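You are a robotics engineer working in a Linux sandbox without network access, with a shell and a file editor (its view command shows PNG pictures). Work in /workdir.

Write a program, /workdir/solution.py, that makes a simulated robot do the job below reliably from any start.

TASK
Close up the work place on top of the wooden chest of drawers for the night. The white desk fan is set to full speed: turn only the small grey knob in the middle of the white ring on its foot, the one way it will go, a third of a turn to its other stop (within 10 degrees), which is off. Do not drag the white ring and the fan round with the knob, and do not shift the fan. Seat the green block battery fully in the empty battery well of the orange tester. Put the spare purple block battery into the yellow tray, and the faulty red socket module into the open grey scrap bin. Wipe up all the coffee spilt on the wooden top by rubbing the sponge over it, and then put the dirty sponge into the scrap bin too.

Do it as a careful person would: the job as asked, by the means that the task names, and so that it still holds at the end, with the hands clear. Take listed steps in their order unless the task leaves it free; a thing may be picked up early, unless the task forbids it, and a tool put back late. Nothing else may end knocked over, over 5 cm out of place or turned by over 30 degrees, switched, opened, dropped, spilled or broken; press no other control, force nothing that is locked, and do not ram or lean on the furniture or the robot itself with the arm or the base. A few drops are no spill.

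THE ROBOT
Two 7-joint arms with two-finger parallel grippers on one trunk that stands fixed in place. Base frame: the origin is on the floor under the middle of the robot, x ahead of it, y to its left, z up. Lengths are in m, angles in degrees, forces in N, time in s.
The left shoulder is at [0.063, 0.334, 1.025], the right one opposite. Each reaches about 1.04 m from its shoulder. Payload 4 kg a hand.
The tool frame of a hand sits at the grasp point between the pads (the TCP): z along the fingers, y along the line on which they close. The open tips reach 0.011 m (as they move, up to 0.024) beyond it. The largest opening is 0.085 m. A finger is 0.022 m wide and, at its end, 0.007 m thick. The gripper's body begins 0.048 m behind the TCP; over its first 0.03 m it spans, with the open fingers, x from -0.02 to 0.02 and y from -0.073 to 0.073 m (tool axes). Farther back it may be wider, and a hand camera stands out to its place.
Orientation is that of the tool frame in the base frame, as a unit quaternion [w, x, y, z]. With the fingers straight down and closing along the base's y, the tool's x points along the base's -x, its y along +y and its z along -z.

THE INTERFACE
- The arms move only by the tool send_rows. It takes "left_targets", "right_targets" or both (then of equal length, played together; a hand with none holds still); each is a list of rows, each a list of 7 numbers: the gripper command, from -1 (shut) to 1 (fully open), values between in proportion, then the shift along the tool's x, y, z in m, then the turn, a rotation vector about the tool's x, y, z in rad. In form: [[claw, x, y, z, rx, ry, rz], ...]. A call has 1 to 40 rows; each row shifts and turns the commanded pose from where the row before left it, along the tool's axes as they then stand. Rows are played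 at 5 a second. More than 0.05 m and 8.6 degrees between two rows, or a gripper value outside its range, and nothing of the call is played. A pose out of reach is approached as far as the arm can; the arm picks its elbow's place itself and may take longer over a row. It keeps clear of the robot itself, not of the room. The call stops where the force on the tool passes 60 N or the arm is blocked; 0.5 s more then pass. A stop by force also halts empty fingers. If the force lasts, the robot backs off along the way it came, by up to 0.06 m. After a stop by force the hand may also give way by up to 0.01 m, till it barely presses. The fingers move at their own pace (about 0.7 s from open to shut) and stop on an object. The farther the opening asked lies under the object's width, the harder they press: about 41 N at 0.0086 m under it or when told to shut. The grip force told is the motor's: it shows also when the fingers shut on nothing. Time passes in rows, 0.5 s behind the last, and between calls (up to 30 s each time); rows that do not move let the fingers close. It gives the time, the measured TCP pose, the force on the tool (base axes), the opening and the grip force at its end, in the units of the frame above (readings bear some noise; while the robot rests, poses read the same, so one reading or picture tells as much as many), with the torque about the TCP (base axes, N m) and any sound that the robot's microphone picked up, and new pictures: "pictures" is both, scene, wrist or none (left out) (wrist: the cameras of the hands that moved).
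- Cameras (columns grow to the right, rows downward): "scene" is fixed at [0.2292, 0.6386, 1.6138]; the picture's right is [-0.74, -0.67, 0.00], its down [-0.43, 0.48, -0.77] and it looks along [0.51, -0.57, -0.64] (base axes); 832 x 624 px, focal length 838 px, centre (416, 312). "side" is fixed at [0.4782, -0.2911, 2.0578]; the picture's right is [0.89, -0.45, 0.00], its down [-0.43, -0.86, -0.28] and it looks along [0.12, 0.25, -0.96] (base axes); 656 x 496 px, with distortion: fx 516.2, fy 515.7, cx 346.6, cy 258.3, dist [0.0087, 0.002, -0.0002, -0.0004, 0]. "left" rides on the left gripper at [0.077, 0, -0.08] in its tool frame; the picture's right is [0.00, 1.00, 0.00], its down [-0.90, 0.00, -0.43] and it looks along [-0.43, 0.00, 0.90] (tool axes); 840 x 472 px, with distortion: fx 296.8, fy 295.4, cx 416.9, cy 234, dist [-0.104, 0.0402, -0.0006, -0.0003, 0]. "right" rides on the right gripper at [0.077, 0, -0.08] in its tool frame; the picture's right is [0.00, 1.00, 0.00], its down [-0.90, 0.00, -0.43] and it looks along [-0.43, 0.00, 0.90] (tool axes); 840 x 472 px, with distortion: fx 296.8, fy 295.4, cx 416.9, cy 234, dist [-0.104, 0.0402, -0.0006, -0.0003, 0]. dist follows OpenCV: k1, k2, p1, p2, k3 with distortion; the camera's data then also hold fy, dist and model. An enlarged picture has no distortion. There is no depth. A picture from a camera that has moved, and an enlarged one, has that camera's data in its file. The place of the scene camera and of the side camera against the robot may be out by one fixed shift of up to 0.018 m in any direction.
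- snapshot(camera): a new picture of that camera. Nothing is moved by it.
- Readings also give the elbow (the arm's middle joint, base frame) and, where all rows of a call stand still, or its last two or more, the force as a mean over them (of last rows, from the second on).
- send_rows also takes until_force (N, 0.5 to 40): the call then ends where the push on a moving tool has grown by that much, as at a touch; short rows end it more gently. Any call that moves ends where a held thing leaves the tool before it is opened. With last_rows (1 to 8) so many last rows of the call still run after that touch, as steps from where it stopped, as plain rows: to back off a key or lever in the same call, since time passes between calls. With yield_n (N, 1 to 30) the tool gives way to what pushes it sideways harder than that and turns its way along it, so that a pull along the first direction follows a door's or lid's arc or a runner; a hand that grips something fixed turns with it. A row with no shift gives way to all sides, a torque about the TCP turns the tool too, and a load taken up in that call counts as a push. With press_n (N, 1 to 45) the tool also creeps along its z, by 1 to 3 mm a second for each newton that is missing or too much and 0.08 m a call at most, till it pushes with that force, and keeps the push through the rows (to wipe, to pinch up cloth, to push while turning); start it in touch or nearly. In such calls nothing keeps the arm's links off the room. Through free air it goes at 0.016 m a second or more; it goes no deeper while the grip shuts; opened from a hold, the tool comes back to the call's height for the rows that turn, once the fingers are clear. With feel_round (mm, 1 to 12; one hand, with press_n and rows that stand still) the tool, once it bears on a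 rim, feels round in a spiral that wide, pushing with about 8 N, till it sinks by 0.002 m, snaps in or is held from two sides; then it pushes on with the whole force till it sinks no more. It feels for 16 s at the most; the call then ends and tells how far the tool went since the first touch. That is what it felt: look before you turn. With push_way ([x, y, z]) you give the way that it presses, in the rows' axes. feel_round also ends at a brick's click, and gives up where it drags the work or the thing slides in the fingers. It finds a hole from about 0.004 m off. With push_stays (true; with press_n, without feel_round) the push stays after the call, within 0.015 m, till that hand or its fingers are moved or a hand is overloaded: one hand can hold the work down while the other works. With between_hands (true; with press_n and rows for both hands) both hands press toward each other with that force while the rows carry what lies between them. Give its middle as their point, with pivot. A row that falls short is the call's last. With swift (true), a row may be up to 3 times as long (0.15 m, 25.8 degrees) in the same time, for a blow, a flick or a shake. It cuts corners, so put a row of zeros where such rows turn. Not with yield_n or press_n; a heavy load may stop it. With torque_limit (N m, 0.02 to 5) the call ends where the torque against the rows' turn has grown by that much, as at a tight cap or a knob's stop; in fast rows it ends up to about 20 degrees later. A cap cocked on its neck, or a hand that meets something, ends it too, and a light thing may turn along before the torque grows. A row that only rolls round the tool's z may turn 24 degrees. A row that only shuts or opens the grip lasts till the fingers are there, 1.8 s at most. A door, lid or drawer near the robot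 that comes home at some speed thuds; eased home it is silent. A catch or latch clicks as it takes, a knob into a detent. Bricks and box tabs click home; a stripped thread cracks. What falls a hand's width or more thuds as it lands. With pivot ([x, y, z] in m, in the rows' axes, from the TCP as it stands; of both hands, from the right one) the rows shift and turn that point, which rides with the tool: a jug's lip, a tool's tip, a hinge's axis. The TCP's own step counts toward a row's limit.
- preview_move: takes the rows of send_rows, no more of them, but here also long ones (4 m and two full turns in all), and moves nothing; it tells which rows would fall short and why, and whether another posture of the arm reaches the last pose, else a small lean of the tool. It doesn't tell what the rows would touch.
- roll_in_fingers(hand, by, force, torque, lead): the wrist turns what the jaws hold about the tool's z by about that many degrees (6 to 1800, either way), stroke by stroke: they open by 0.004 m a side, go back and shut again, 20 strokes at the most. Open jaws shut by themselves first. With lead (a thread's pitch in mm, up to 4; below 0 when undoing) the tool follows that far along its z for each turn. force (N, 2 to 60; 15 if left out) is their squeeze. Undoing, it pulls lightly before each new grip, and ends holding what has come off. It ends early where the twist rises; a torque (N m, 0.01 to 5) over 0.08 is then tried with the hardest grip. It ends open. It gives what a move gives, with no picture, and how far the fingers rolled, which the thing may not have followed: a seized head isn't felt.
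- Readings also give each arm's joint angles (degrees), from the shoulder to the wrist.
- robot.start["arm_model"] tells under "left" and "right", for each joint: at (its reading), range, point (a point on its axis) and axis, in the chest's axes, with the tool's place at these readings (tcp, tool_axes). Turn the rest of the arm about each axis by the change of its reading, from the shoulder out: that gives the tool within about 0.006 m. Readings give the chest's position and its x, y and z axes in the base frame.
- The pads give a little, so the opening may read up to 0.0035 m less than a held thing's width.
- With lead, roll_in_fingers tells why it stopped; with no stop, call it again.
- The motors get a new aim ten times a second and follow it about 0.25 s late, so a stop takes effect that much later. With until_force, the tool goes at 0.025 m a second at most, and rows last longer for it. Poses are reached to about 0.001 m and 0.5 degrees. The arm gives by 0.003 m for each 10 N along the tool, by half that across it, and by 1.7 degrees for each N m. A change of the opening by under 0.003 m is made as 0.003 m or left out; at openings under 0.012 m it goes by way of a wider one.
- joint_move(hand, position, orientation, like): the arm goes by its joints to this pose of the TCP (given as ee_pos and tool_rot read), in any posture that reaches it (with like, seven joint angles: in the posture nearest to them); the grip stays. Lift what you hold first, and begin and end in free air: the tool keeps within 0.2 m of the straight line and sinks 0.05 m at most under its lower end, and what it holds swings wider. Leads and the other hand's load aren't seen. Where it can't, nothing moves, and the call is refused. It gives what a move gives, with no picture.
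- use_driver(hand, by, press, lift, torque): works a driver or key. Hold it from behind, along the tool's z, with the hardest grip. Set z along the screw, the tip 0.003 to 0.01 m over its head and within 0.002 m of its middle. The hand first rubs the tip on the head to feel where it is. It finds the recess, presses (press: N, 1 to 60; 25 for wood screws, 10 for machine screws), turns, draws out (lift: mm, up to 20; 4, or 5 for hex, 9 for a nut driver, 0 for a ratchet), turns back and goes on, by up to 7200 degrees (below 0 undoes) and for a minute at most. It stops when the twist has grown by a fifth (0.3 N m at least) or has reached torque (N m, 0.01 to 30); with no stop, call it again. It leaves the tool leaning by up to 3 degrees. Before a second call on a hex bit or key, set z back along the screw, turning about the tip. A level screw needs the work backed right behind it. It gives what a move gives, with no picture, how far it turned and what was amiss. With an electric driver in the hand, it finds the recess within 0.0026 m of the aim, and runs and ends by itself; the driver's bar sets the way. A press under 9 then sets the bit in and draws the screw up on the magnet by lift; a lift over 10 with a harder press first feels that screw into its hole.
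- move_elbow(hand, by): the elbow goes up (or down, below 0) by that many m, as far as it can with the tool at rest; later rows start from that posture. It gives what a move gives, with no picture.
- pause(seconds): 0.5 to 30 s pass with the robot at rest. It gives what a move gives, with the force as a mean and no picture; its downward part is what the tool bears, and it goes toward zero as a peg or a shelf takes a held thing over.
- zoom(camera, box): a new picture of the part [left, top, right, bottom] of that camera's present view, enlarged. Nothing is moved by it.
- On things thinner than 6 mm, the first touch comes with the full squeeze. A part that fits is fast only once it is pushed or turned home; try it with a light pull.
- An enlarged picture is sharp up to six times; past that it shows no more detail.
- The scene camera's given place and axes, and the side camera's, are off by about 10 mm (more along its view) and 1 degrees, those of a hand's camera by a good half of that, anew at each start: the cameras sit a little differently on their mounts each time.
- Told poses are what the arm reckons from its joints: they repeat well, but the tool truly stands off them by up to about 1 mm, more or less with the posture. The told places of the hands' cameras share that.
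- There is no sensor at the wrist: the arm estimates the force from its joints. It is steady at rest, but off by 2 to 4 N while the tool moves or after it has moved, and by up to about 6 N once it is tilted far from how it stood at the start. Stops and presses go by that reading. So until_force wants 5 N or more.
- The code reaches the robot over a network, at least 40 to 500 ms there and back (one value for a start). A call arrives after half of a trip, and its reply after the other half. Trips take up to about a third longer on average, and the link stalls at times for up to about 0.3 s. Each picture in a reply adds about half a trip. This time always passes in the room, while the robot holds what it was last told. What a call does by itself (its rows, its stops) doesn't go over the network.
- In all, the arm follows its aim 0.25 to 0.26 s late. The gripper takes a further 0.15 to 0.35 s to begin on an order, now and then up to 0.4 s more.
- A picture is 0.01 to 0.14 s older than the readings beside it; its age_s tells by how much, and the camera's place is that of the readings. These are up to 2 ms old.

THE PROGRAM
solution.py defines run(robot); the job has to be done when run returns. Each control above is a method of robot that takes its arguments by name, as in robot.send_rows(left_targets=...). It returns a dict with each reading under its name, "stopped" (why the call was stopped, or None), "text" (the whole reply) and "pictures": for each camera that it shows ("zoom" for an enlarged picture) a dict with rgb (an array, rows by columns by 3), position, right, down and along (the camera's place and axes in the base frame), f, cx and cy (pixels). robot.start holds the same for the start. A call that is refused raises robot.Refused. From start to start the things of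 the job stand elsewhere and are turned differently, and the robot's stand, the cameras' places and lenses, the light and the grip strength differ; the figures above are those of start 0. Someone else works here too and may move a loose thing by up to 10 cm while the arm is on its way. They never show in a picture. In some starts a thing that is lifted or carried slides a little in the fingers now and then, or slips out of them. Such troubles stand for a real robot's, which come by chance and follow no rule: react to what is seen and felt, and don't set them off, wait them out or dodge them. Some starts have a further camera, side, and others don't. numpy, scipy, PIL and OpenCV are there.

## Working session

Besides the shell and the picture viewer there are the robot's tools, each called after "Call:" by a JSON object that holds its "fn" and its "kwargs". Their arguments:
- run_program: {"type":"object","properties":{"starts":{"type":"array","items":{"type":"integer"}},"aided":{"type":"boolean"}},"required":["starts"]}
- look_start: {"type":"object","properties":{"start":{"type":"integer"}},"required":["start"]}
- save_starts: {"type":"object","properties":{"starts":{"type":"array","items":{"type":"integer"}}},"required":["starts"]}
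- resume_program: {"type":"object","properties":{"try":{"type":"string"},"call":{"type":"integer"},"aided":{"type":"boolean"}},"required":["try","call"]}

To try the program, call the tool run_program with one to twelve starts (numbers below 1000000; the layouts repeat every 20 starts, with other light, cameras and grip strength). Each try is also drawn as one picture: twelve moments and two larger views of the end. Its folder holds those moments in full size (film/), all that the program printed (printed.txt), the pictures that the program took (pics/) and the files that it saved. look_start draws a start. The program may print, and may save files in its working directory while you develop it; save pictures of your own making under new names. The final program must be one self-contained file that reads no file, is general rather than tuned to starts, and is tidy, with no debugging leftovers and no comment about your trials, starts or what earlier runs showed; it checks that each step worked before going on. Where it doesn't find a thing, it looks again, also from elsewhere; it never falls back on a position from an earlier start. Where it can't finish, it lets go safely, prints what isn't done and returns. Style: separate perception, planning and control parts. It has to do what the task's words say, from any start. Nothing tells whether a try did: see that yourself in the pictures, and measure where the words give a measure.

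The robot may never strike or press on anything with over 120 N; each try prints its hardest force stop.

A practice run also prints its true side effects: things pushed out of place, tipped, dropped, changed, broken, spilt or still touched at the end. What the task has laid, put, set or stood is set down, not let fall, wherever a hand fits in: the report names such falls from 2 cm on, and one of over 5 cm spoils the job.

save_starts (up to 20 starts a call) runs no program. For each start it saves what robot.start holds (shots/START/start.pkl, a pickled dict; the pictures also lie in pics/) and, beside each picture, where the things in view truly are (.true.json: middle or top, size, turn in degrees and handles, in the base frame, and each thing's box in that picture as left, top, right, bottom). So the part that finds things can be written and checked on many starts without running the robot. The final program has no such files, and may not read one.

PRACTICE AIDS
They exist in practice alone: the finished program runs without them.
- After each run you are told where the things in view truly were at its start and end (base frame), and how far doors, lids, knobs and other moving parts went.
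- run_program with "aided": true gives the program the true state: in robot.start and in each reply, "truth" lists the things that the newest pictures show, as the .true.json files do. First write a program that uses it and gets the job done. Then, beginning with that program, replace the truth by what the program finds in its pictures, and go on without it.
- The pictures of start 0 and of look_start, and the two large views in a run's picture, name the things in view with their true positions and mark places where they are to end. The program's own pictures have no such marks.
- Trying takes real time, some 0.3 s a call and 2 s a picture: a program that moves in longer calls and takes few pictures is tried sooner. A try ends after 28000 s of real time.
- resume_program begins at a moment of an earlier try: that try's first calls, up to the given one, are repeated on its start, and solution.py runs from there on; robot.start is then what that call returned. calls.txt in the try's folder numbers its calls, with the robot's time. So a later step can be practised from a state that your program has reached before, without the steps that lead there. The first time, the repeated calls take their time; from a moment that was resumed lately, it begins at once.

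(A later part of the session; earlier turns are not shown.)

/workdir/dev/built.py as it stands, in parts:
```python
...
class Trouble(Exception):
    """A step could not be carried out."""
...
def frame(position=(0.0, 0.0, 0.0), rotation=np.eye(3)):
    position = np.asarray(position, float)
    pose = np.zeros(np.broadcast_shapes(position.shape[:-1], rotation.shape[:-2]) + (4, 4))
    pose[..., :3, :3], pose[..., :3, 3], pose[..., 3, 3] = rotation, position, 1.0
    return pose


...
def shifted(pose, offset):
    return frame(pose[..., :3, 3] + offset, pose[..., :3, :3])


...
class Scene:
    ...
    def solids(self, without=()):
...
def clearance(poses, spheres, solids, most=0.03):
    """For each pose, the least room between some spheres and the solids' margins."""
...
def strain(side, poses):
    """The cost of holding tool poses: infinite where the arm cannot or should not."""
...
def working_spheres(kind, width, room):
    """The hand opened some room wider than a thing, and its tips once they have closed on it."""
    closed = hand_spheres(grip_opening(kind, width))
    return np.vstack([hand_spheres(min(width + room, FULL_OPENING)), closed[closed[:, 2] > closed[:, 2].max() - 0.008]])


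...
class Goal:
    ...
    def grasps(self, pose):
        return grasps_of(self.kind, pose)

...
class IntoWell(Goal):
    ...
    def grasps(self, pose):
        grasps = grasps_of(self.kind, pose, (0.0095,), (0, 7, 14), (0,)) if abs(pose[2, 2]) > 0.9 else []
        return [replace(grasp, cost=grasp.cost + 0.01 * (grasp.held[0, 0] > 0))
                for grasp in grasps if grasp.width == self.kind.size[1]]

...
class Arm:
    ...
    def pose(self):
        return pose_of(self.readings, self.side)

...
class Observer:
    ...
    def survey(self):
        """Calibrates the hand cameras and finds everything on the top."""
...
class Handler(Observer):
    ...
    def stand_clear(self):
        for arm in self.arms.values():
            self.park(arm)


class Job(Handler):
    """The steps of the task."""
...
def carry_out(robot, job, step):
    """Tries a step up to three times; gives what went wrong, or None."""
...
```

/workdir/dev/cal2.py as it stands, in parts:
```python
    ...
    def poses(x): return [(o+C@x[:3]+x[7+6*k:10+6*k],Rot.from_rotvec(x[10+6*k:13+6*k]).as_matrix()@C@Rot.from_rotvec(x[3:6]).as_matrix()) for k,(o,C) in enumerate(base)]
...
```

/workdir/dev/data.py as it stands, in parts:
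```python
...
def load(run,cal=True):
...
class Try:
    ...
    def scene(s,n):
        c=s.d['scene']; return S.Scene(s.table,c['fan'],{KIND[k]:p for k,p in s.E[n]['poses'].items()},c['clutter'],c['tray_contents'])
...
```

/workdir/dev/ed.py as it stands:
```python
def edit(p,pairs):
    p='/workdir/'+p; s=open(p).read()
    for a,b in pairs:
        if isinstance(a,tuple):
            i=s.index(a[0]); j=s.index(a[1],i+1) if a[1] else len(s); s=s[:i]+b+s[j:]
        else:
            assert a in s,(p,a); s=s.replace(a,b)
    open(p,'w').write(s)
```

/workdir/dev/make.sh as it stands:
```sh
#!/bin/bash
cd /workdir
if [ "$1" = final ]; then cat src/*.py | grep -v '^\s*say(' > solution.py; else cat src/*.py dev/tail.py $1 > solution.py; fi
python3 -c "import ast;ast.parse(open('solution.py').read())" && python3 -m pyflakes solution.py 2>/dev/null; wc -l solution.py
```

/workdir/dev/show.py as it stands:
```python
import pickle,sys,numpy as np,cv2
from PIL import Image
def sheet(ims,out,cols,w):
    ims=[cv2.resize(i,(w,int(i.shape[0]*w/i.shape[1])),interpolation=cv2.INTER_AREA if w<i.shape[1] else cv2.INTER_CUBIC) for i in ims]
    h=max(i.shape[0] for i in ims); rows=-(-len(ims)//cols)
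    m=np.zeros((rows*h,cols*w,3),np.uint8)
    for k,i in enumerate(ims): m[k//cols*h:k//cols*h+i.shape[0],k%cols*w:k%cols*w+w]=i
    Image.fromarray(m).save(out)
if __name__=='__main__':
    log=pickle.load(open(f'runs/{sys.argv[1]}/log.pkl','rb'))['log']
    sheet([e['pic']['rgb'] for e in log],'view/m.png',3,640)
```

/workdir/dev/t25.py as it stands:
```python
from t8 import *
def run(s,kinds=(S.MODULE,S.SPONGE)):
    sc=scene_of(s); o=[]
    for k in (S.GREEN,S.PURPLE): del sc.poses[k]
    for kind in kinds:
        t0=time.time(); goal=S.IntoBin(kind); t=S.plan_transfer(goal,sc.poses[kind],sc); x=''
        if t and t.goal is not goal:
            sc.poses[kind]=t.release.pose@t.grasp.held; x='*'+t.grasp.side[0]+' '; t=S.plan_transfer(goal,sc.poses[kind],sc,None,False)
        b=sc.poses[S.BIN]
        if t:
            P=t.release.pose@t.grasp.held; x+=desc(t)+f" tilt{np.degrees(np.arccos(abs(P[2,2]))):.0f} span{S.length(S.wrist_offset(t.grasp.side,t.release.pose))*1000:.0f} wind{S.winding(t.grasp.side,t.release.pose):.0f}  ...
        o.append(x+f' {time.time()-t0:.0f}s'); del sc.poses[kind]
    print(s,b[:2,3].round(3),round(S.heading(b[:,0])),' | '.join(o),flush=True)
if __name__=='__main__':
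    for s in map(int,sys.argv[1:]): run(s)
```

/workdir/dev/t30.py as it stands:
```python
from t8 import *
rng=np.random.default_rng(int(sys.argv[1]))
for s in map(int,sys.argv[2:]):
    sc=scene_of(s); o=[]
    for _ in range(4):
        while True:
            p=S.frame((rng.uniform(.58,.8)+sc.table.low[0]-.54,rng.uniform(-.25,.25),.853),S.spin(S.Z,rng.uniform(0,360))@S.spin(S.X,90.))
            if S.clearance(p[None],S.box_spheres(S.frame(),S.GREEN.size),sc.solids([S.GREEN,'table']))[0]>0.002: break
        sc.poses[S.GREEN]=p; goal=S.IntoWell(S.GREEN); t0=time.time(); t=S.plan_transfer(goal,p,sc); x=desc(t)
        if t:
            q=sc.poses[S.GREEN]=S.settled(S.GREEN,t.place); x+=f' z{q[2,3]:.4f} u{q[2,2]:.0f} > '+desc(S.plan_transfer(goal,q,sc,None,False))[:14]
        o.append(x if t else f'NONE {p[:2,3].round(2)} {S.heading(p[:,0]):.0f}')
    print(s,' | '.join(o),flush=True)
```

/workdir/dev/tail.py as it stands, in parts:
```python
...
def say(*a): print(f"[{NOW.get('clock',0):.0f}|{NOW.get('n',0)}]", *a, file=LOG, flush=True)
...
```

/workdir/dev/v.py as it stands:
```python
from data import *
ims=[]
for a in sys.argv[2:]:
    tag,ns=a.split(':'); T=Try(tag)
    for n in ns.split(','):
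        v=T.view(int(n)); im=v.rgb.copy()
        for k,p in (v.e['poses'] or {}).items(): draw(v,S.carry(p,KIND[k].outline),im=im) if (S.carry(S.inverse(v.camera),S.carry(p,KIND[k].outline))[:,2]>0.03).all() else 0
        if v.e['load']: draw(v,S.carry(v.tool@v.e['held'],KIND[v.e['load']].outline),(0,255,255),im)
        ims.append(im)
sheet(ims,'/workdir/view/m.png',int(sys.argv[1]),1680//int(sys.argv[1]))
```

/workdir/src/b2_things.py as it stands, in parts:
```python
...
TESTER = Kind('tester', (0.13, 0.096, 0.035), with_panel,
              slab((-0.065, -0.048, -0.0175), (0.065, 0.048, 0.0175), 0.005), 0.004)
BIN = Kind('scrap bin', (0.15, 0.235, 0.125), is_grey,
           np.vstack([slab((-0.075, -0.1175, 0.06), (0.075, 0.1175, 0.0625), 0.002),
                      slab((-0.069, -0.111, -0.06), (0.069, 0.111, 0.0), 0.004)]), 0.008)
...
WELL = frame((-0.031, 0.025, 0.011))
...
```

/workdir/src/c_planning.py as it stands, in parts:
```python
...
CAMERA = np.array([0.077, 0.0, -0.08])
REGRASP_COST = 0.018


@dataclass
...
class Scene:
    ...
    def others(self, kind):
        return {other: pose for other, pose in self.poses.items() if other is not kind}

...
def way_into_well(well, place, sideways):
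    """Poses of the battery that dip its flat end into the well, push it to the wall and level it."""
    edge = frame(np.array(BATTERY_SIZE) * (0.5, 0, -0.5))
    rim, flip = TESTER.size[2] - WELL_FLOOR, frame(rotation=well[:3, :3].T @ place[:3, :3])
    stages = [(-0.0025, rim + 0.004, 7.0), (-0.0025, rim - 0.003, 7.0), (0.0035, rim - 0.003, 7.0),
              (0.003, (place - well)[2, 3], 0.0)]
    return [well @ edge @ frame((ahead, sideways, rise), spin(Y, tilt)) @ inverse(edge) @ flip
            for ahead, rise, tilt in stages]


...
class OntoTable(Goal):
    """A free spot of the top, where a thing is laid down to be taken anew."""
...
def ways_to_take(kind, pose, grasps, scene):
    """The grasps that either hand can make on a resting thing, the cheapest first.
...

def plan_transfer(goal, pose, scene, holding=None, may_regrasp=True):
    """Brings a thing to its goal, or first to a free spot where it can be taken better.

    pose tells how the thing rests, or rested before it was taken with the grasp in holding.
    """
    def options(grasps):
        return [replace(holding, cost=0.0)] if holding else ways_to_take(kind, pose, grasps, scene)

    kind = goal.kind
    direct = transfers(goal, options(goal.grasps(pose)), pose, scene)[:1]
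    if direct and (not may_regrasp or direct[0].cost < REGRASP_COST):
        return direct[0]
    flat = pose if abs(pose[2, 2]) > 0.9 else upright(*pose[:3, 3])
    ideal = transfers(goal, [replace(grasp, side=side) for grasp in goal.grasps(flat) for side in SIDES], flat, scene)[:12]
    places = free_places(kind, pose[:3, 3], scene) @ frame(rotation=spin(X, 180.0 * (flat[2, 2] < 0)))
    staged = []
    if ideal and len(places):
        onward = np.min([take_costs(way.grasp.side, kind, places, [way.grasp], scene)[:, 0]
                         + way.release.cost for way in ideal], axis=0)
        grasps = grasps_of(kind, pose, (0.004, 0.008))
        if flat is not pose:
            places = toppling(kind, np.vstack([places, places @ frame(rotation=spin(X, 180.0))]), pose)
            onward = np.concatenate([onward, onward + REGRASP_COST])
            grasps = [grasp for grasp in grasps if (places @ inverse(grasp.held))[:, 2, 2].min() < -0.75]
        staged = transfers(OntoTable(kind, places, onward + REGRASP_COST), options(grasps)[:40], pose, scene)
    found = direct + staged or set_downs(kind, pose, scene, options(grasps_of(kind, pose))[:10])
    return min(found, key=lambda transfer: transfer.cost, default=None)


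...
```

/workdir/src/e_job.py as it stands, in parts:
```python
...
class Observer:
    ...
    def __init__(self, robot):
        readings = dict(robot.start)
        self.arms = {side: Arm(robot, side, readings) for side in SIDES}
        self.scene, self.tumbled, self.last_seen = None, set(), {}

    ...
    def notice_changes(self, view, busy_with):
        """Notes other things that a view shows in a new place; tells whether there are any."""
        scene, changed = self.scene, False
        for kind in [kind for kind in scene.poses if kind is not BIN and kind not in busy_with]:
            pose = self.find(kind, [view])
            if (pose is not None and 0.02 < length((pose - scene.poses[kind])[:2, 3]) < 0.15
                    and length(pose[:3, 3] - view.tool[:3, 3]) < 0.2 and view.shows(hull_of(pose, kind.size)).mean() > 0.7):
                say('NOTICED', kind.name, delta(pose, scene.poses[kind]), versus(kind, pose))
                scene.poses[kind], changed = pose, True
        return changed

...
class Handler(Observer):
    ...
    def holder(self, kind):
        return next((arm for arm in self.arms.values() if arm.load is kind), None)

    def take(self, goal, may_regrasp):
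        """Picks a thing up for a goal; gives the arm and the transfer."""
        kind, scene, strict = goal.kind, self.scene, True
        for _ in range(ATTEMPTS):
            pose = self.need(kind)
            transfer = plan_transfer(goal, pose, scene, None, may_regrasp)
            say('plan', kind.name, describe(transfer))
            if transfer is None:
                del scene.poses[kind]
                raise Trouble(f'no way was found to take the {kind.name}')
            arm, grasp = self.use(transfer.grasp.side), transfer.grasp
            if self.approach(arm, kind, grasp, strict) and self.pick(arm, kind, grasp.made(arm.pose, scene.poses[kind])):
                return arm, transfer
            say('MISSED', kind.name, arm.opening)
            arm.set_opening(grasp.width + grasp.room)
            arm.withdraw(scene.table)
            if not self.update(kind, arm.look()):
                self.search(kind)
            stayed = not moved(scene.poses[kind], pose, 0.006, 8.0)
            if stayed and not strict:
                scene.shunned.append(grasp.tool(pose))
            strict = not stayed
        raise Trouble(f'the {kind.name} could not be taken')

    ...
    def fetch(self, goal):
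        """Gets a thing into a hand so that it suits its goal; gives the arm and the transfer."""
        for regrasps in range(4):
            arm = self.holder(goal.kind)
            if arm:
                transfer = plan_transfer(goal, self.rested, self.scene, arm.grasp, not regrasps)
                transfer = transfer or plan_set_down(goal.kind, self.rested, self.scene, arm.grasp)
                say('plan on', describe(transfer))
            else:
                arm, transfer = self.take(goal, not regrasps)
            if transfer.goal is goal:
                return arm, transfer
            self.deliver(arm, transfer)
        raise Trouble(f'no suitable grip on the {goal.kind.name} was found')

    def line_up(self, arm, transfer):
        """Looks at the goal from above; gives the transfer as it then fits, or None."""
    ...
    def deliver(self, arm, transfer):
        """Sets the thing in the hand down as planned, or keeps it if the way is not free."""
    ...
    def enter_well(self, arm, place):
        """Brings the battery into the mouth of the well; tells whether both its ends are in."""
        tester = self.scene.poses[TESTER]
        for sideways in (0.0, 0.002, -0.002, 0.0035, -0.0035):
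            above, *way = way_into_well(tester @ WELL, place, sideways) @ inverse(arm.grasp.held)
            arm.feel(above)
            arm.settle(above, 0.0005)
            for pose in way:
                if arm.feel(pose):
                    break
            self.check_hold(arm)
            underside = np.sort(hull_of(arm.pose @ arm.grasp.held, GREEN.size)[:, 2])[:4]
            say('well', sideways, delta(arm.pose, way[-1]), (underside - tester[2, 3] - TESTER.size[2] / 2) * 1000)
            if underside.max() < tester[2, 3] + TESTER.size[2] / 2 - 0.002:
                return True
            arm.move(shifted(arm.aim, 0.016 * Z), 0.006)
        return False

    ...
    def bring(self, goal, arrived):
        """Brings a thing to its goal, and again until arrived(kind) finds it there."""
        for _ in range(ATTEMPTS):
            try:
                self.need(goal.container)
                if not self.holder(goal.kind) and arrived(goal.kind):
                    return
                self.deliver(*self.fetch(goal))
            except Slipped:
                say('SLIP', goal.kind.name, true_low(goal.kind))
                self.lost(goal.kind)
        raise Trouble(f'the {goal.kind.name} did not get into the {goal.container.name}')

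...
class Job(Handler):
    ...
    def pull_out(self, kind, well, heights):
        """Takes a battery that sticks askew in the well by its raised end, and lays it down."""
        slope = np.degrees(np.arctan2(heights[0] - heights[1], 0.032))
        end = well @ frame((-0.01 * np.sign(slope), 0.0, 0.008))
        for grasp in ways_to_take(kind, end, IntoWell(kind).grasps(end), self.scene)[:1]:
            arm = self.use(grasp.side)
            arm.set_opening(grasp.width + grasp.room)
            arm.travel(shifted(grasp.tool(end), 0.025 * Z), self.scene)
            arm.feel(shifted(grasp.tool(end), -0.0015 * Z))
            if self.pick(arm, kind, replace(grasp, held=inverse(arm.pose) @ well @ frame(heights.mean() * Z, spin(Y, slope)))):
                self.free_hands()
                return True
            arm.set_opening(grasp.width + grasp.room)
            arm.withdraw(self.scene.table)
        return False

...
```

```bash
cd /workdir; grep -n "" runs/038_start249/log.txt | awk -F'[|\\]]' '{n=$2+0; if (n>=88 && n<=117) print}' | cut -c1-230; cat runs/038_start249/calls.txt | sed -n 88,118p | cut -c1-160
```

```text
72:[126|89]    find_held [0. 0. 0.] 0.76 0.76
73:[126|89] held (array([-1.1,  0.5,  0.5]), 'tilt', 0, 0)
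74:[130|91]    . send r 3 [ 0.6801 -0.0663  0.9287] [ 22  52  -7  48   9  75 -28] [-0.3, -0.4, 0.7] 0.026 34.6 
75:[131|92]    . send r 4 [ 0.6784 -0.0656  0.916 ] [ 23  47  -5  61  12  60 -32] [-1.0, 0.1, 0.0] 0.026 34.7 
76:[132|93]    . send r 2 [ 0.6792 -0.066   0.9092] [ 23  47  -5  62  12  59 -32] [-2.2, -1.4, -0.4] 0.026 34.3 
77:[133|94]    . send r 2 [ 0.6737 -0.0668  0.9092] [ 24  46  -5  64  12  58 -32] [0.7, -0.5, -1.4] 0.026 34.4 
78:[135|95]    . send r 4 [ 0.6788 -0.0661  0.9048] [ 22  52  -7  51   9  71 -28] [-1.3, -0.9, 0.5] 0.026 34.5 
79:[135|97]    find_held [0. 0. 0.] 0.76 0.76
80:[135|97] held (array([-0.9, -0.1,  1.3]), 'tilt', 0, 0)
81:[135|97] well 0.0 (array([ 1.5, -0.5,  0.9]), array([ 0. ,  0.1, -0.3])) [-4.6555 -4.6461 -4.5557 -4.5464]
82:[135|98] release True (array([-1.5, -0.5,  0.9]), array([ 0. ,  0.1, -0.3])) fall 0 {'centre': [0.68, -0.066, 0.878], 'yaw': 179.0, 'tilt': 0, 'foot_top_z': [0.869, 0.887]}
83:[138|99]    . send r 1 [ 0.6776 -0.0669  0.9035] [ 22  52  -7  51   9  71 -28] [-3.1, 0.2, -0.4] 0.032 0.1 
84:[140|100]    . send r 2 [ 0.6801 -0.0662  0.9284] [ 22  52  -7  48   9  75 -28] [-1.1, 0.5, -0.3] 0.032 0.0 
85:[140|101] after {'centre': [0.68, -0.067, 0.872], 'yaw': -180.0, 'tilt': 9, 'foot_top_z': [0.86, 0.884]}
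86:[141|102]    . send r 1 [ 0.6802 -0.0662  0.9284] [ 22  52  -7  48   9  75 -28] [-1.1, 0.7, 0.1] 0.0 35.4 
87:[143|104]    . send r 6 [ 0.7059 -0.0662  0.9245] [ 22  56  -6  41   9  77 -27] [-0.2, -0.2, -0.6] 0.0 35.1 
88:[145|105]    . send r 8 [ 0.7063 -0.0654  0.9088] [ 22  56  -6  42   9  75 -27] [-0.5, 0.7, 0.0] 0.0 35.1 STOP stopped in row 8 (right hand): the force on the tool changed by as much as was asked; the commanded pose now lies on
89:[146|106]    . send r 3 [ 0.7057 -0.0667  0.9243] [ 22  55  -6  41   9  76 -26] [-0.3, 0.0, -0.3] 0.0 35.9 
90:[148|108]    . send r 6 [ 0.6734 -0.0664  0.924 ] [ 22  50  -6  53   9  70 -28] [0.5, -0.2, -0.4] 0.0 35.6 
91:[149|109]    . send r 1 [ 0.6744 -0.0657  0.9249] [ 22  50  -6  52   9  71 -28] [-0.3, 0.2, 0.3] 0.0 35.3 
92:[151|110]    . send r 8 [ 0.6747 -0.0657  0.9043] [ 22  51  -6  54   9  68 -29] [-2.0, -0.7, 1.1] 0.0 35.2 STOP stopped in row 8 (right hand): the force on the tool changed by as much as was asked; the commanded pose now lies o
93:[153|111]    . send r 3 [ 0.6735 -0.0653  0.925 ] [ 22  50  -6  52   8  71 -28] [-0.5, -1.3, -2.4] 0.0 35.8 
94:[153|112] probe [5.9858 1.4858] {'centre': [0.68, -0.067, 0.872], 'yaw': -180.0, 'tilt': 9, 'foot_top_z': [0.86, 0.884]}
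95:[154|113]    . send r 1 [ 0.6736 -0.0654  0.9245] [ 22  50  -6  52   8  71 -28] [-0.5, -1.2, -2.3] 0.0 35.7 
96:[155|114]    . send r 1 [ 0.6736 -0.0654  0.9252] [ 22  50  -6  52   8  71 -28] [-0.8, -0.9, -1.5] 0.0848 0.0 
97:[157|116]    . send r 5 [ 0.6146 -0.0586  1.0613] [ 24  29  -5  69   4  63 -41] [0.0, 0.5, 1.3] 0.0848 0.1 
98:[157|117] search green battery 1 ('err', array([-0.9, -0.2, -3. ]), 0.3, 'tilt', 9)
88 127.2 s snapshot
89 127.4 s zoom
90 128.4 s preview_move
91 129.6 s send_rows
92 131.0 s send_rows
93 132.0 s send_rows
94 133.0 s send_rows
95 135.4 s send_rows
96 135.5 s snapshot
97 135.6 s zoom
98 136.5 s snapshot
99 138.5 s send_rows
100 139.5 s send_rows
101 139.6 s snapshot
102 141.0 s send_rows
103 141.2 s preview_move
104 142.9 s send_rows
105 145.1 s send_rows
106 146.3 s send_rows
107 146.4 s preview_move
108 148.2 s send_rows
109 149.0 s send_rows
110 151.4 s send_rows
111 152.6 s send_rows
112 152.7 s snapshot
113 153.5 s send_rows
114 155.3 s send_rows
115 155.6 s preview_move
116 157.2 s send_rows
117 157.2 s snapshot
118 158.0 s preview_move
```

```bash
cd /workdir; grep -h "\] well " runs/03[0-8]*/log.txt runs/02[0-9]*/log.txt | cut -c1-150 | tail -50
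```

```text
[177|111] well 0.0 (array([-0.7, -0.1, -0.2]), array([-0. , -0.3,  0.1])) [-6.7832 -6.7639 -6.5739 -6.5545]
[141|95] well 0.0 (array([-0.5, -0. , -0.4]), array([0. , 0.3, 0.1])) [-7.5597 -7.5567 -7.2682 -7.2652]
[126|95] well 0.0 (array([ 0. , -0.2, -0.4]), array([-0.2, -0.5,  0.2])) [-5.1319 -5.0275 -4.7483 -4.6439]
[186|119] well 0.0 (array([-0.1, -0.3,  0.3]), array([-0.2,  0.2, -0.1])) [-6.8425 -6.7479 -6.6475 -6.5529]
[186|123] well 0.0 (array([-0.3, -0.1,  0.1]), array([-0. ,  0.1,  0.2])) [-4.4425 -4.4424 -4.3465 -4.3464]
[135|97] well 0.0 (array([ 1.5, -0.5,  0.9]), array([ 0. ,  0.1, -0.3])) [-4.6555 -4.6461 -4.5557 -4.5464]
[177|98] well 0.0 (array([ 0.3, -0.1, -1. ]), array([-0.5,  0.1, -0.1])) [-6.6467 -6.5519 -6.4386 -6.3437]
[140|105] well 0.0 (array([-0.6, -0.8,  0.2]), array([ 0.2, -0.3,  0.1])) [-6.4724 -6.3687 -6.1888 -6.0851]
[168|96] well 0.0 (array([-0.7, -0.8, -0.9]), array([-0.1,  0.2, -0.2])) [-6.014  -5.9618 -5.8222 -5.77  ]
[135|96] well 0.0 (array([ 0.2, -0.5, -0.9]), array([ 0.2, -0.1, -0.2])) [-5.9993 -5.9039 -5.8952 -5.7998]
[241|80] well 0.0 (array([-0.4,  0.2, -1.1]), array([-0.3, -0.4, -0.2])) [-9.3634 -9.2128 -9.044  -8.8935]
[179|113] well 0.0 (array([-1. ,  0.4,  0.8]), array([-0.2, -0.2, -0.2])) [-4.349  -4.2452 -4.1566 -4.0528]
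[140|78] well 0.0 (array([ 0.1, -0.5,  0.3]), array([ 0.1, -0.1,  0. ])) [-6.2621 -6.207  -6.1703 -6.1151]
[129|74] well 0.0 (array([ 0.1, -0.6,  0. ]), array([ 0. ,  0. , -0.2])) [-4.9998 -4.9998 -4.9998 -4.9998]
[133|78] well 0.0 (array([-0.9,  0.1, -0.5]), array([ 0.2, -0.3, -0.2])) [-4.6945 -4.5902 -4.4069 -4.3026]
[177|97] well 0.0 (array([ 0.3,  0.1, -0.5]), array([-0.2,  0. ,  0.3])) [-7.5574 -7.5534 -7.4504 -7.4464]
[188|98] well 0.0 (array([-0.2, -0.2, -0.2]), array([-0.1,  0.2, -0.1])) [-8.2881 -8.2355 -8.1416 -8.089 ]
[138|82] well 0.0 (array([-0.3, -0. , -0.3]), array([-0.1, -0.2, -0. ])) [-5.414  -5.3687 -5.2261 -5.1807]
[132|79] well 0.0 (array([ 0. ,  0.5, -0.4]), array([-0.2, -0.1,  0.1])) [-6.4795 -6.3873 -6.3789 -6.2867]
[166|82] well 0.0 (array([ 0.1,  0.2, -0.2]), array([ 0.2, -0.2, -0.1])) [-5.8497 -5.7454 -5.6583 -5.554 ]
[130|73] well 0.0 (array([-0.5,  0.2, -0.4]), array([-0.1, -0.2, -0.2])) [-5.0225 -4.9709 -4.8301 -4.7785]
[156|119] well 0.0 (array([ 0.5, -0.6,  0.1]), array([0.2, 0.2, 0. ])) [-5.5481 -5.4574 -5.3651 -5.2744]
[232|146] well 0.0 (array([-0.4, -1. , -0.4]), array([ 0. ,  0.2, -0.1])) [-5.996  -5.9957 -5.804  -5.8037]
[157|100] well 0.0 (array([0.5, 0.4, 0.3]), array([-0.4,  0.1,  0.2])) [-4.8129 -4.7129 -4.654  -4.554 ]
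[143|96] well 0.0 (array([-0.6, -0.7,  0.4]), array([ 0.1,  0.3, -0.2])) [-4.7673 -4.716  -4.479  -4.4276]
[143|94] well 0.0 (array([-0.2, -0.3,  0.6]), array([0.3, 0. , 0.2])) [-5.4805 -5.477  -5.328  -5.3244]
[135|96] well 0.0 (array([ 0.1,  1.4, -1.2]), array([ 0.1, -0.1,  0. ])) [-8.7707 -8.7124 -8.679  -8.6206]
[156|113] well 0.0 (array([-0. , -0.5, -0.3]), array([-0.1, -0.4, -0.1])) [-7.4527 -7.4076 -7.1479 -7.1028]
[160|120] well 0.0 (array([ 0.6,  0.3, -1.1]), array([ 0.3, -0. ,  0. ])) [-6.1803 -6.18   -6.0243 -6.024 ]
[156|99] well 0.0 (array([-0.3, -0.6, -0.5]), array([0.3, 0.3, 0.3])) [-6.7382 -6.5824 -6.4468 -6.291 ]
[167|95] well 0.0 (array([-0.1, -0.6,  0.2]), array([ 0.1, -0.3,  0.1])) [-5.4655 -5.4135 -5.1775 -5.1255]
[146|96] well 0.0 (array([-0.9, -0.2, -0.7]), array([ 0.1, -0.1, -0.1])) [-5.7797 -5.7276 -5.6839 -5.6318]
[131|95] well 0.0 (array([-0.7,  0.3, -0.3]), array([-0.1, -0.2, -0.1])) [-7.926  -7.8738 -7.519  -7.4669]
```

```bash
cd /workdir/dev; cat > t34.py <<'E'
from data import *
T=Try('038_start249'); sc=T.scene(117); kind=S.GREEN
well=sc.poses[S.TESTER]@S.WELL
print(well.round(4)); heights=np.array([0.006,0.0015])
slope=np.degrees(np.arctan2(heights[0]-heights[1],0.032))
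end=well@S.frame((-0.01*np.sign(slope),0,0.008))
print(slope,end[:3,3])
G=S.IntoWell(kind).grasps(end)
for g in G:
    tool=g.tool(end)
    for side in S.SIDES:
        st=S.strain(side,tool[None])[0]
        if not np.isfinite(st): continue
        for room in (0.02,0.009,0.006):
            sp=S.working_spheres(kind,g.width,room)
            sol=sc.solids([kind])
            c=[S.clearance(tool[None],sp,[s])[0] for s in sol]
            k=int(np.argmin(c))
            print(side,tool[:3,3].round(4),tool[:3,2].round(2),round(st,4),room,round(min(c)*1000,1),np.round(sol[k].size,3),sol[k].pose[:3,3].round(3))
E
python3 t34.py
```

```text
[[-1.     -0.0008  0.      0.6823]
 [ 0.0008 -1.      0.     -0.0656]
 [ 0.      0.      1.      0.869 ]
 [ 0.      0.      0.      1.    ]]
8.004728857292855 [ 0.69231051 -0.06564144  0.87703249]
right [ 0.6923 -0.0656  0.9019] [ 0.  0. -1.] 0.0033 0.02 -5.1 [0.11  0.03  0.014] [ 0.651 -0.023  0.878]
right [ 0.6923 -0.0656  0.9019] [ 0.  0. -1.] 0.0033 0.009 -1.5 [0.11  0.03  0.014] [ 0.651 -0.023  0.878]
right [ 0.6923 -0.0656  0.9019] [ 0.  0. -1.] 0.0033 0.006 -1.0 [0.11  0.03  0.014] [ 0.651 -0.023  0.878]
right [ 0.6923 -0.0656  0.9019] [ 0.  0. -1.] 0.001 0.02 -5.1 [0.11  0.03  0.014] [ 0.651 -0.023  0.878]
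right [ 0.6923 -0.0656  0.9019] [ 0.  0. -1.] 0.001 0.009 -1.5 [0.11  0.03  0.014] [ 0.651 -0.023  0.878]
right [ 0.6923 -0.0656  0.9019] [ 0.  0. -1.] 0.001 0.006 -1.0 [0.11  0.03  0.014] [ 0.651 -0.023  0.878]
right [ 0.6901 -0.0656  0.9031] [ 0.12 -0.   -0.99] 0.0 0.02 -5.1 [0.11  0.03  0.014] [ 0.651 -0.023  0.878]
right [ 0.6901 -0.0656  0.9031] [ 0.12 -0.   -0.99] 0.0 0.009 -0.8 [0.11  0.03  0.014] [ 0.651 -0.023  0.878]
right [ 0.6901 -0.0656  0.9031] [ 0.12 -0.   -0.99] 0.0 0.006 -0.4 [0.11  0.03  0.014] [ 0.651 -0.023  0.878]
right [ 0.6901 -0.0656  0.9031] [ 0.12 -0.   -0.99] 0.0021 0.02 -5.1 [0.11  0.03  0.014] [ 0.651 -0.023  0.878]
right [ 0.6901 -0.0656  0.9031] [ 0.12 -0.   -0.99] 0.0021 0.009 -0.8 [0.11  0.03  0.014] [ 0.651 -0.023  0.878]
right [ 0.6901 -0.0656  0.9031] [ 0.12 -0.   -0.99] 0.0021 0.006 -0.4 [0.11  0.03  0.014] [ 0.651 -0.023  0.878]
right [ 0.688  -0.0656  0.9039] [ 0.24 -0.   -0.97] 0.0 0.02 -5.1 [0.11  0.03  0.014] [ 0.651 -0.023  0.878]
right [ 0.688  -0.0656  0.9039] [ 0.24 -0.   -0.97] 0.0 0.009 -0.3 [0.11  0.03  0.014] [ 0.651 -0.023  0.878]
right [ 0.688  -0.0656  0.9039] [ 0.24 -0.   -0.97] 0.0 0.006 0.0 [0.11  0.03  0.014] [ 0.651 -0.023  0.878]
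left [ 0.688  -0.0656  0.9039] [ 0.24 -0.   -0.97] 0.0003 0.02 -5.1 [0.11  0.03  0.014] [ 0.651 -0.023  0.878]
left [ 0.688  -0.0656  0.9039] [ 0.24 -0.   -0.97] 0.0003 0.009 -0.3 [0.11  0.03  0.014] [ 0.651 -0.023  0.878]
left [ 0.688  -0.0656  0.9039] [ 0.24 -0.   -0.97] 0.0003 0.006 0.0 [0.11  0.03  0.014] [ 0.651 -0.023  0.878]
right [ 0.688  -0.0656  0.9039] [ 0.24 -0.   -0.97] 0.0019 0.02 -5.1 [0.11  0.03  0.014] [ 0.651 -0.023  0.878]
right [ 0.688  -0.0656  0.9039] [ 0.24 -0.   -0.97] 0.0019 0.009 -0.3 [0.11  0.03  0.014] [ 0.651 -0.023  0.878]
right [ 0.688  -0.0656  0.9039] [ 0.24 -0.   -0.97] 0.0019 0.006 0.0 [0.11  0.03  0.014] [ 0.651 -0.023  0.878]
left [ 0.688  -0.0656  0.9039] [ 0.24 -0.   -0.97] 0.0013 0.02 -5.1 [0.11  0.03  0.014] [ 0.651 -0.023  0.878]
left [ 0.688  -0.0656  0.9039] [ 0.24 -0.   -0.97] 0.0013 0.009 -0.3 [0.11  0.03  0.014] [ 0.651 -0.023  0.878]
left [ 0.688  -0.0656  0.9039] [ 0.24 -0.   -0.97] 0.0013 0.006 0.0 [0.11  0.03  0.014] [ 0.651 -0.023  0.878]
```

```bash
cd /workdir; python3 dev/v.py 2 038_start249:87,117,120,97; python3 - <<'E'
import json,glob
f=sorted(glob.glob('/workdir/shots/0/pics/*scene*.true.json'))
if f:
    for t in json.load(open(f[0])) if isinstance(json.load(open(f[0])),list) else json.load(open(f[0])).get('things',[]):
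        if 'test' in t['name'] or 'batt' in t['name']: print(t)
E
```

```text
{'name': 'block battery', 'centre': [0.578, -0.325, 0.848], 'size': [0.048, 0.026, 0.017], 'yaw': 152.0, 'tilt': 0, 'foot_top_z': [0.84, 0.857], 'box': [654, 286, 687, 315]}
{'name': 'battery well', 'top': [0.681, -0.115, 0.86], 'size': [0.05, 0.03], 'yaw': 180.0}
{'name': 'block battery', 'centre': [0.761, -0.237, 0.848], 'size': [0.048, 0.026, 0.017], 'yaw': 14.0, 'tilt': 0, 'foot_top_z': [0.84, 0.857], 'box': [515, 264, 550, 289]}
{'name': 'tester switch', 'centre': [0.624, -0.074, 0.881], 'moves': 'slides', 'axis': [-1.0, 0.0, 0.0], 'now': 0.0, 'shut_open': [0.0, 0.016], 'box': [541, 347, 555, 362]}
```

View /workdir/view/m.png

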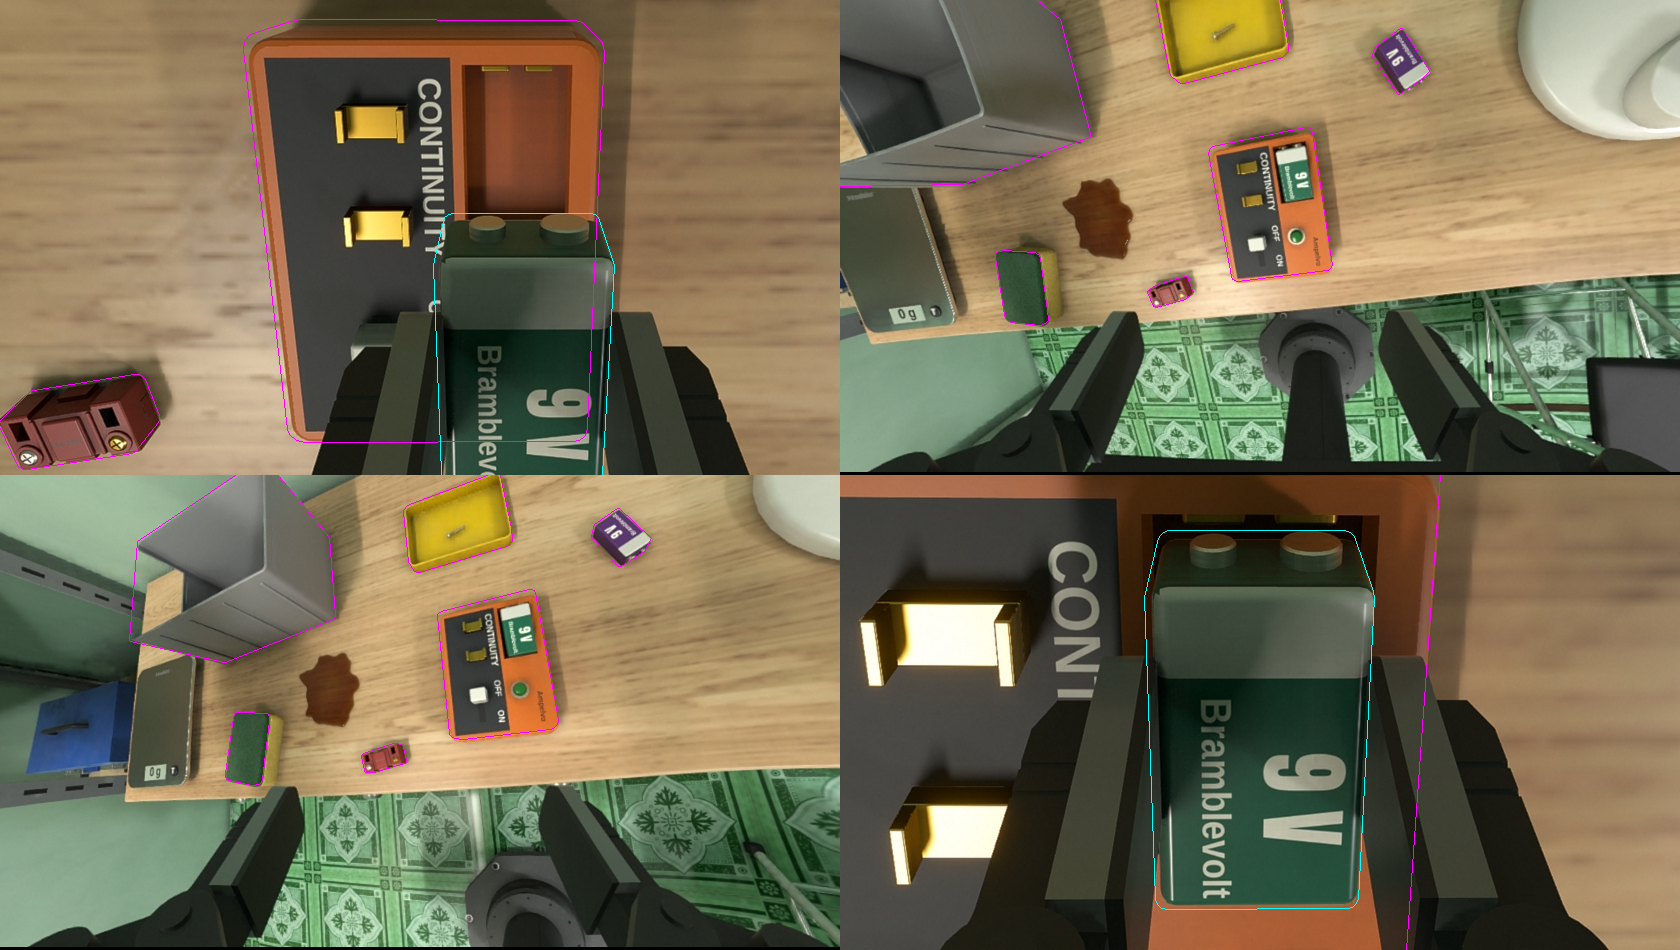

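```bash
cd /workdir/dev; python3 - <<'E'
from ed import edit
edit('src/c_planning.py',[
("""    stages = [(-0.0025, rim + 0.004, 7.0), (-0.0025, rim - 0.003, 7.0), (0.0035, rim - 0.003, 7.0),
              (0.003, (place - well)[2, 3], 0.0)]
""","""    stages = [(-0.0025, rim + 0.004, 7.0), (-0.0025, rim - 0.003, 7.0), (0.003, rim - 0.003, 7.0),
              (0.003, (place - well)[2, 3], 0.0), (WELL_PUSH, (place - well)[2, 3], 0.0)]
"""),
('''"""Poses of the battery that dip its flat end into the well, push it to the wall and level it."""''',
 '''"""Poses of the battery that dip its flat end into the well, level it and push it to the wall."""'''),
("REGRASP_COST = 0.018\n","REGRASP_COST = 0.018\nWELL_PUSH = 0.0055\n"),
("def plan_transfer(goal, pose, scene, holding=None, may_regrasp=True):","def plan_transfer(goal, pose, scene, regrasp_cost=REGRASP_COST, holding=None):"),
("    if direct and (not may_regrasp or direct[0].cost < REGRASP_COST):","    if direct and direct[0].cost < regrasp_cost:"),
("OntoTable(kind, places, onward + REGRASP_COST)","OntoTable(kind, places, onward + regrasp_cost)"),
])
edit('src/e_job.py',[
("self.scene, self.tumbled, self.last_seen = None, set(), {}","self.scene, self.tumbled, self.stowed, self.last_seen = None, set(), set(), {}"),
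("if kind is not BIN and kind not in busy_with]:","if kind not in (BIN, *self.stowed, *busy_with)]:"),
("    def take(self, goal, may_regrasp):","    def take(self, goal, regrasp_cost):"),
("plan_transfer(goal, pose, scene, None, may_regrasp)","plan_transfer(goal, pose, scene, regrasp_cost)"),
("""        for regrasps in range(4):
""","""        regrasp_cost = REGRASP_COST
        for _ in range(6):
"""),
("plan_transfer(goal, self.rested, self.scene, arm.grasp, not regrasps)","plan_transfer(goal, self.rested, self.scene, regrasp_cost, arm.grasp)"),
("self.take(goal, not regrasps)","self.take(goal, regrasp_cost)"),
("""            self.deliver(arm, transfer)
        raise Trouble(f'no suitable""","""            self.deliver(arm, transfer)
            if not arm.load:
                regrasp_cost += REGRASP_COST
        raise Trouble(f'no suitable"""),
("""                if not self.holder(goal.kind) and arrived(goal.kind):
                    return
""","""                if not self.holder(goal.kind) and arrived(goal.kind):
                    self.stowed.add(goal.kind)
                    return
"""),
("""TESTER.size[2] / 2 - 0.002:
                return True
""","""TESTER.size[2] / 2 - 0.002:
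                self.scene.poses[TESTER] = shifted(tester, (WELL_PUSH - 0.0015) * (tester @ WELL)[:3, 0])
                return True
"""),
("""        for grasp in ways_to_take(kind, end, IntoWell(kind).grasps(end), self.scene)[:1]:
""","""        grasps = [replace(grasp, room=0.009) for grasp in IntoWell(kind).grasps(end)]
        for grasp in ways_to_take(kind, end, grasps, replace(self.scene, poses=self.scene.others(TESTER)))[:1]:
"""),
])
E
grep -n "WELL\b" ../src/b2_things.py; cat x_k.py; grep -n "plan_transfer" *.py | grep -v built | grep -v solution_014; cat tail.py
```

```text
81:WELL = frame((-0.031, 0.025, 0.011))

def _run(robot):
    job = Job(robot); arm = job.arms['left']; arm.asked = 0.0522; job.scene = None
    entry = arm.pose; release = frame((0.8665, 0.1955, 0.8915), entry[:3, :3])
    arm.feel(release); arm.set_opening(0.071)
    job.leave_sponge(arm, entry, np.array([0.874, 0.195, 0.872]))
    say('after', true_low(SPONGE))
t25.py:6:        t0=time.time(); goal=S.IntoBin(kind); t=S.plan_transfer(goal,sc.poses[kind],sc); x=''
t25.py:8:            sc.poses[kind]=t.release.pose@t.grasp.held; x='*'+t.grasp.side[0]+' '; t=S.plan_transfer(goal,sc.poses[kind],sc,None,False)
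t30.py:9:        sc.poses[S.GREEN]=p; goal=S.IntoWell(S.GREEN); t0=time.time(); t=S.plan_transfer(goal,p,sc); x=desc(t)
t30.py:11:            q=sc.poses[S.GREEN]=S.settled(S.GREEN,t.place); x+=f' z{q[2,3]:.4f} u{q[2,2]:.0f} > '+desc(S.plan_transfer(goal,q,sc,None,False))[:14]
t8.py:24:        t0=time.time(); t=S.plan_transfer(goal,sc.poses[goal.kind],sc); x=''
t8.py:26:            sc.poses[goal.kind]=t.release.pose@t.grasp.held; x='*'+t.grasp.side[0]+' '; t=S.plan_transfer(goal,sc.poses[goal.kind],sc,None,False)


# ---------------- DEV TAIL ----------------
import pickle, time, traceback
np.set_printoptions(suppress=True, linewidth=200, precision=4)
LOG = open('log.txt', 'w'); TRUTH = {}; PICS = []; NOW = {}
def say(*a): print(f"[{NOW.get('clock',0):.0f}|{NOW.get('n',0)}]", *a, file=LOG, flush=True)
def note_truth(rep):
    for t in rep.get('truth') or []:
        if 'centre' in t: TRUTH.setdefault(t['name'], {})
    for n in {t['name'] for t in rep.get('truth') or [] if 'centre' in t}:
        TRUTH[n] = [t for t in rep['truth'] if t['name'] == n and 'centre' in t]
TN = {'green battery':'block battery','purple battery':'block battery','red module':'socket module','sponge':'sponge','tray':'parts tray','scrap bin':'scrap bin'}
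def truth_of(kind, p):
    ts = [t for n, l in TRUTH.items() for t in l if n == TN.get(kind.name) or (kind is TESTER and n.endswith('tester'))]
    return min(ts, key=lambda t: length(np.array(t['centre']) - p), default=None)
def tyaw(t):
    if 'yaw' in t: return t['yaw']
    c = np.array(t['corners']); return heading(max(c[1]-c[0], c[2]-c[1], key=length))
def versus(kind, pose):
    t = truth_of(kind, pose[:3, 3])
    if t is None: return pose[:3, 3].round(3), round(float(heading(pose[:, 0])))
    return 'err', ((pose[:3, 3] - t['centre']) * 1000).round(1), round(float(wrap(heading(pose[:, 0]) - tyaw(t), 180)), 1), 'tilt', t.get('tilt')
def delta(a, b):
    return ((a[:3, 3] - b[:3, 3]) * 1000).round(1), np.degrees(Rotation.from_matrix(a[:3, :3] @ b[:3, :3].T).as_rotvec()).round(1)
def true_held(arm):
    p = arm.pose @ arm.grasp.held; t = truth_of(arm.load, p[:3, 3])
    if t is None: return None
    return ((np.array(t['centre']) - p[:3, 3]) @ arm.pose[:3, :3] * 1000).round(1), 'tilt', t.get('tilt'), round(float(np.degrees(np.arccos(min(1, abs(p[2, 2]))))))
def true_low(kind):
    if not NOW.get('aided'): return ''
    a = NOW['job'].arms[NOW['side']]; note_truth(NOW['robot'].r.snapshot(camera=a.side)); NOW['n'] += 1
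    t = truth_of(kind, a.pose[:3, 3])
    return t and {k: t[k] for k in t if k in ('centre', 'tilt', 'yaw', 'foot_top_z', 'top_z')}
def describe(t):
    if t is None: return 'NONE'
    h = t.grasp.held
    return f"{type(t.goal).__name__} {t.grasp.side} w{t.grasp.width*1000:.0f} p{np.degrees(np.arccos(min(1,abs(h[2,2])))):.0f} sk{t.grasp.skew} L{np.degrees(np.arccos(min(1,-t.release.pose[2,2]))):.0f} c{t.cost*1000:.0f} f{t.release.fall*1000:.0f} at {t.release.pose[:3,3].round(3)}"
class Spy:
    def __init__(s, r): s.r = r; s.start = r.start; s.Refused = r.Refused
    def __getattr__(s, name):
        def call(**k):
            NOW['n'] = NOW.get('n', 0) + 1
            rep = getattr(s.r, name)(**k); NOW['clock'] = rep.get('clock', NOW.get('clock', 0)); note_truth(rep)
            h = k.get('hand') or k.get('camera') or ('left' if 'left_targets' in k else 'right'); NOW['side'] = h
            if name not in ('snapshot', 'zoom', 'preview_move'):
                snd = [w for w in ('click', 'thud', 'crack') if w in rep['text']]
                say('   .', name[:4], h[0], len(k.get(h + '_targets', [])), np.round(rep[h + '_ee_pos'], 4), np.round(rep[h + '_joint angles']).astype(int), rep[h + '_wrist_force'], rep[h + '_gripper_width'], rep[h + '_grip_force'], 'STOP ' + rep['stopped'] if rep['stopped'] else '', *snd)
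            return rep
        return call
_View = View.__init__
def _vinit(s, picture, position, mount, hidden, gains=None):
    _View(s, picture, position, mount, hidden, gains); s.n = NOW.get('n')
    j = NOW['job']
    if not hasattr(j, 'scene'): return
    a = [a for a in j.arms.values() if a.mount is mount][0]
    PICS.append(dict(n=s.n, side=a.side, hidden=hidden, pic={**picture, 'rgb': cv2.imencode('.png', picture['rgb'])[1]}, pos=position, w=a.opening, gains=gains, load=a.load and a.load.name, held=a.load and a.grasp.held,
                     poses={k.name: p for k, p in j.scene.poses.items()} if j.scene else None, truth={k: list(v) for k, v in TRUTH.items()}))
View.__init__ = _vinit
_Job = Job.__init__
def _jinit(s, robot): NOW['job'] = s; _Job(s, robot)
Job.__init__ = _jinit
_run = run
def run(robot):
    NOW['robot'] = Spy(robot); NOW['aided'] = 'truth' in robot.start; note_truth(robot.start); t0 = time.time(); c0 = time.process_time()
    try: _run(NOW['robot'])
    except Exception: say(traceback.format_exc()); print(traceback.format_exc()[-600:])
    j = NOW['job']; sc = j.scene; say('real', round(time.time() - t0), 'cpu', round(time.process_time() - c0))
    pickle.dump(dict(pics=PICS, start={**robot.start, 'pictures': {h: {**robot.start['pictures'][h], 'rgb': None} for h in SIDES}}, mounts={h: a.mount.pose for h, a in j.arms.items()},
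                     scene=sc and dict(table=vars(sc.table), fan=sc.fan, clutter=sc.clutter, tray_contents=sc.tray_contents)), open('log.pkl', 'wb'))
```

```bash
cd /workdir; sed -i 's/,sc,None,False)/,sc,2*S.REGRASP_COST)/' dev/t8.py dev/t25.py dev/t30.py; cat > dev/x_hang.py <<'E'

_way = way_into_well; FIRST = [True]
def way_into_well(well, place, sideways):
    w = _way(well, place, sideways)
    if FIRST: FIRST.pop(); w.append(shifted(w[-1], -0.0035 * well[:3, 0]))
    return w
def _run(robot):
    job = Job(robot); job.survey(); say('===== seat the'); print(carry_out(robot, job, job.seat_battery)); job.stand_clear()
E
dev/make.sh dev/x_hang.py
```

```text
2577 solution.py
```

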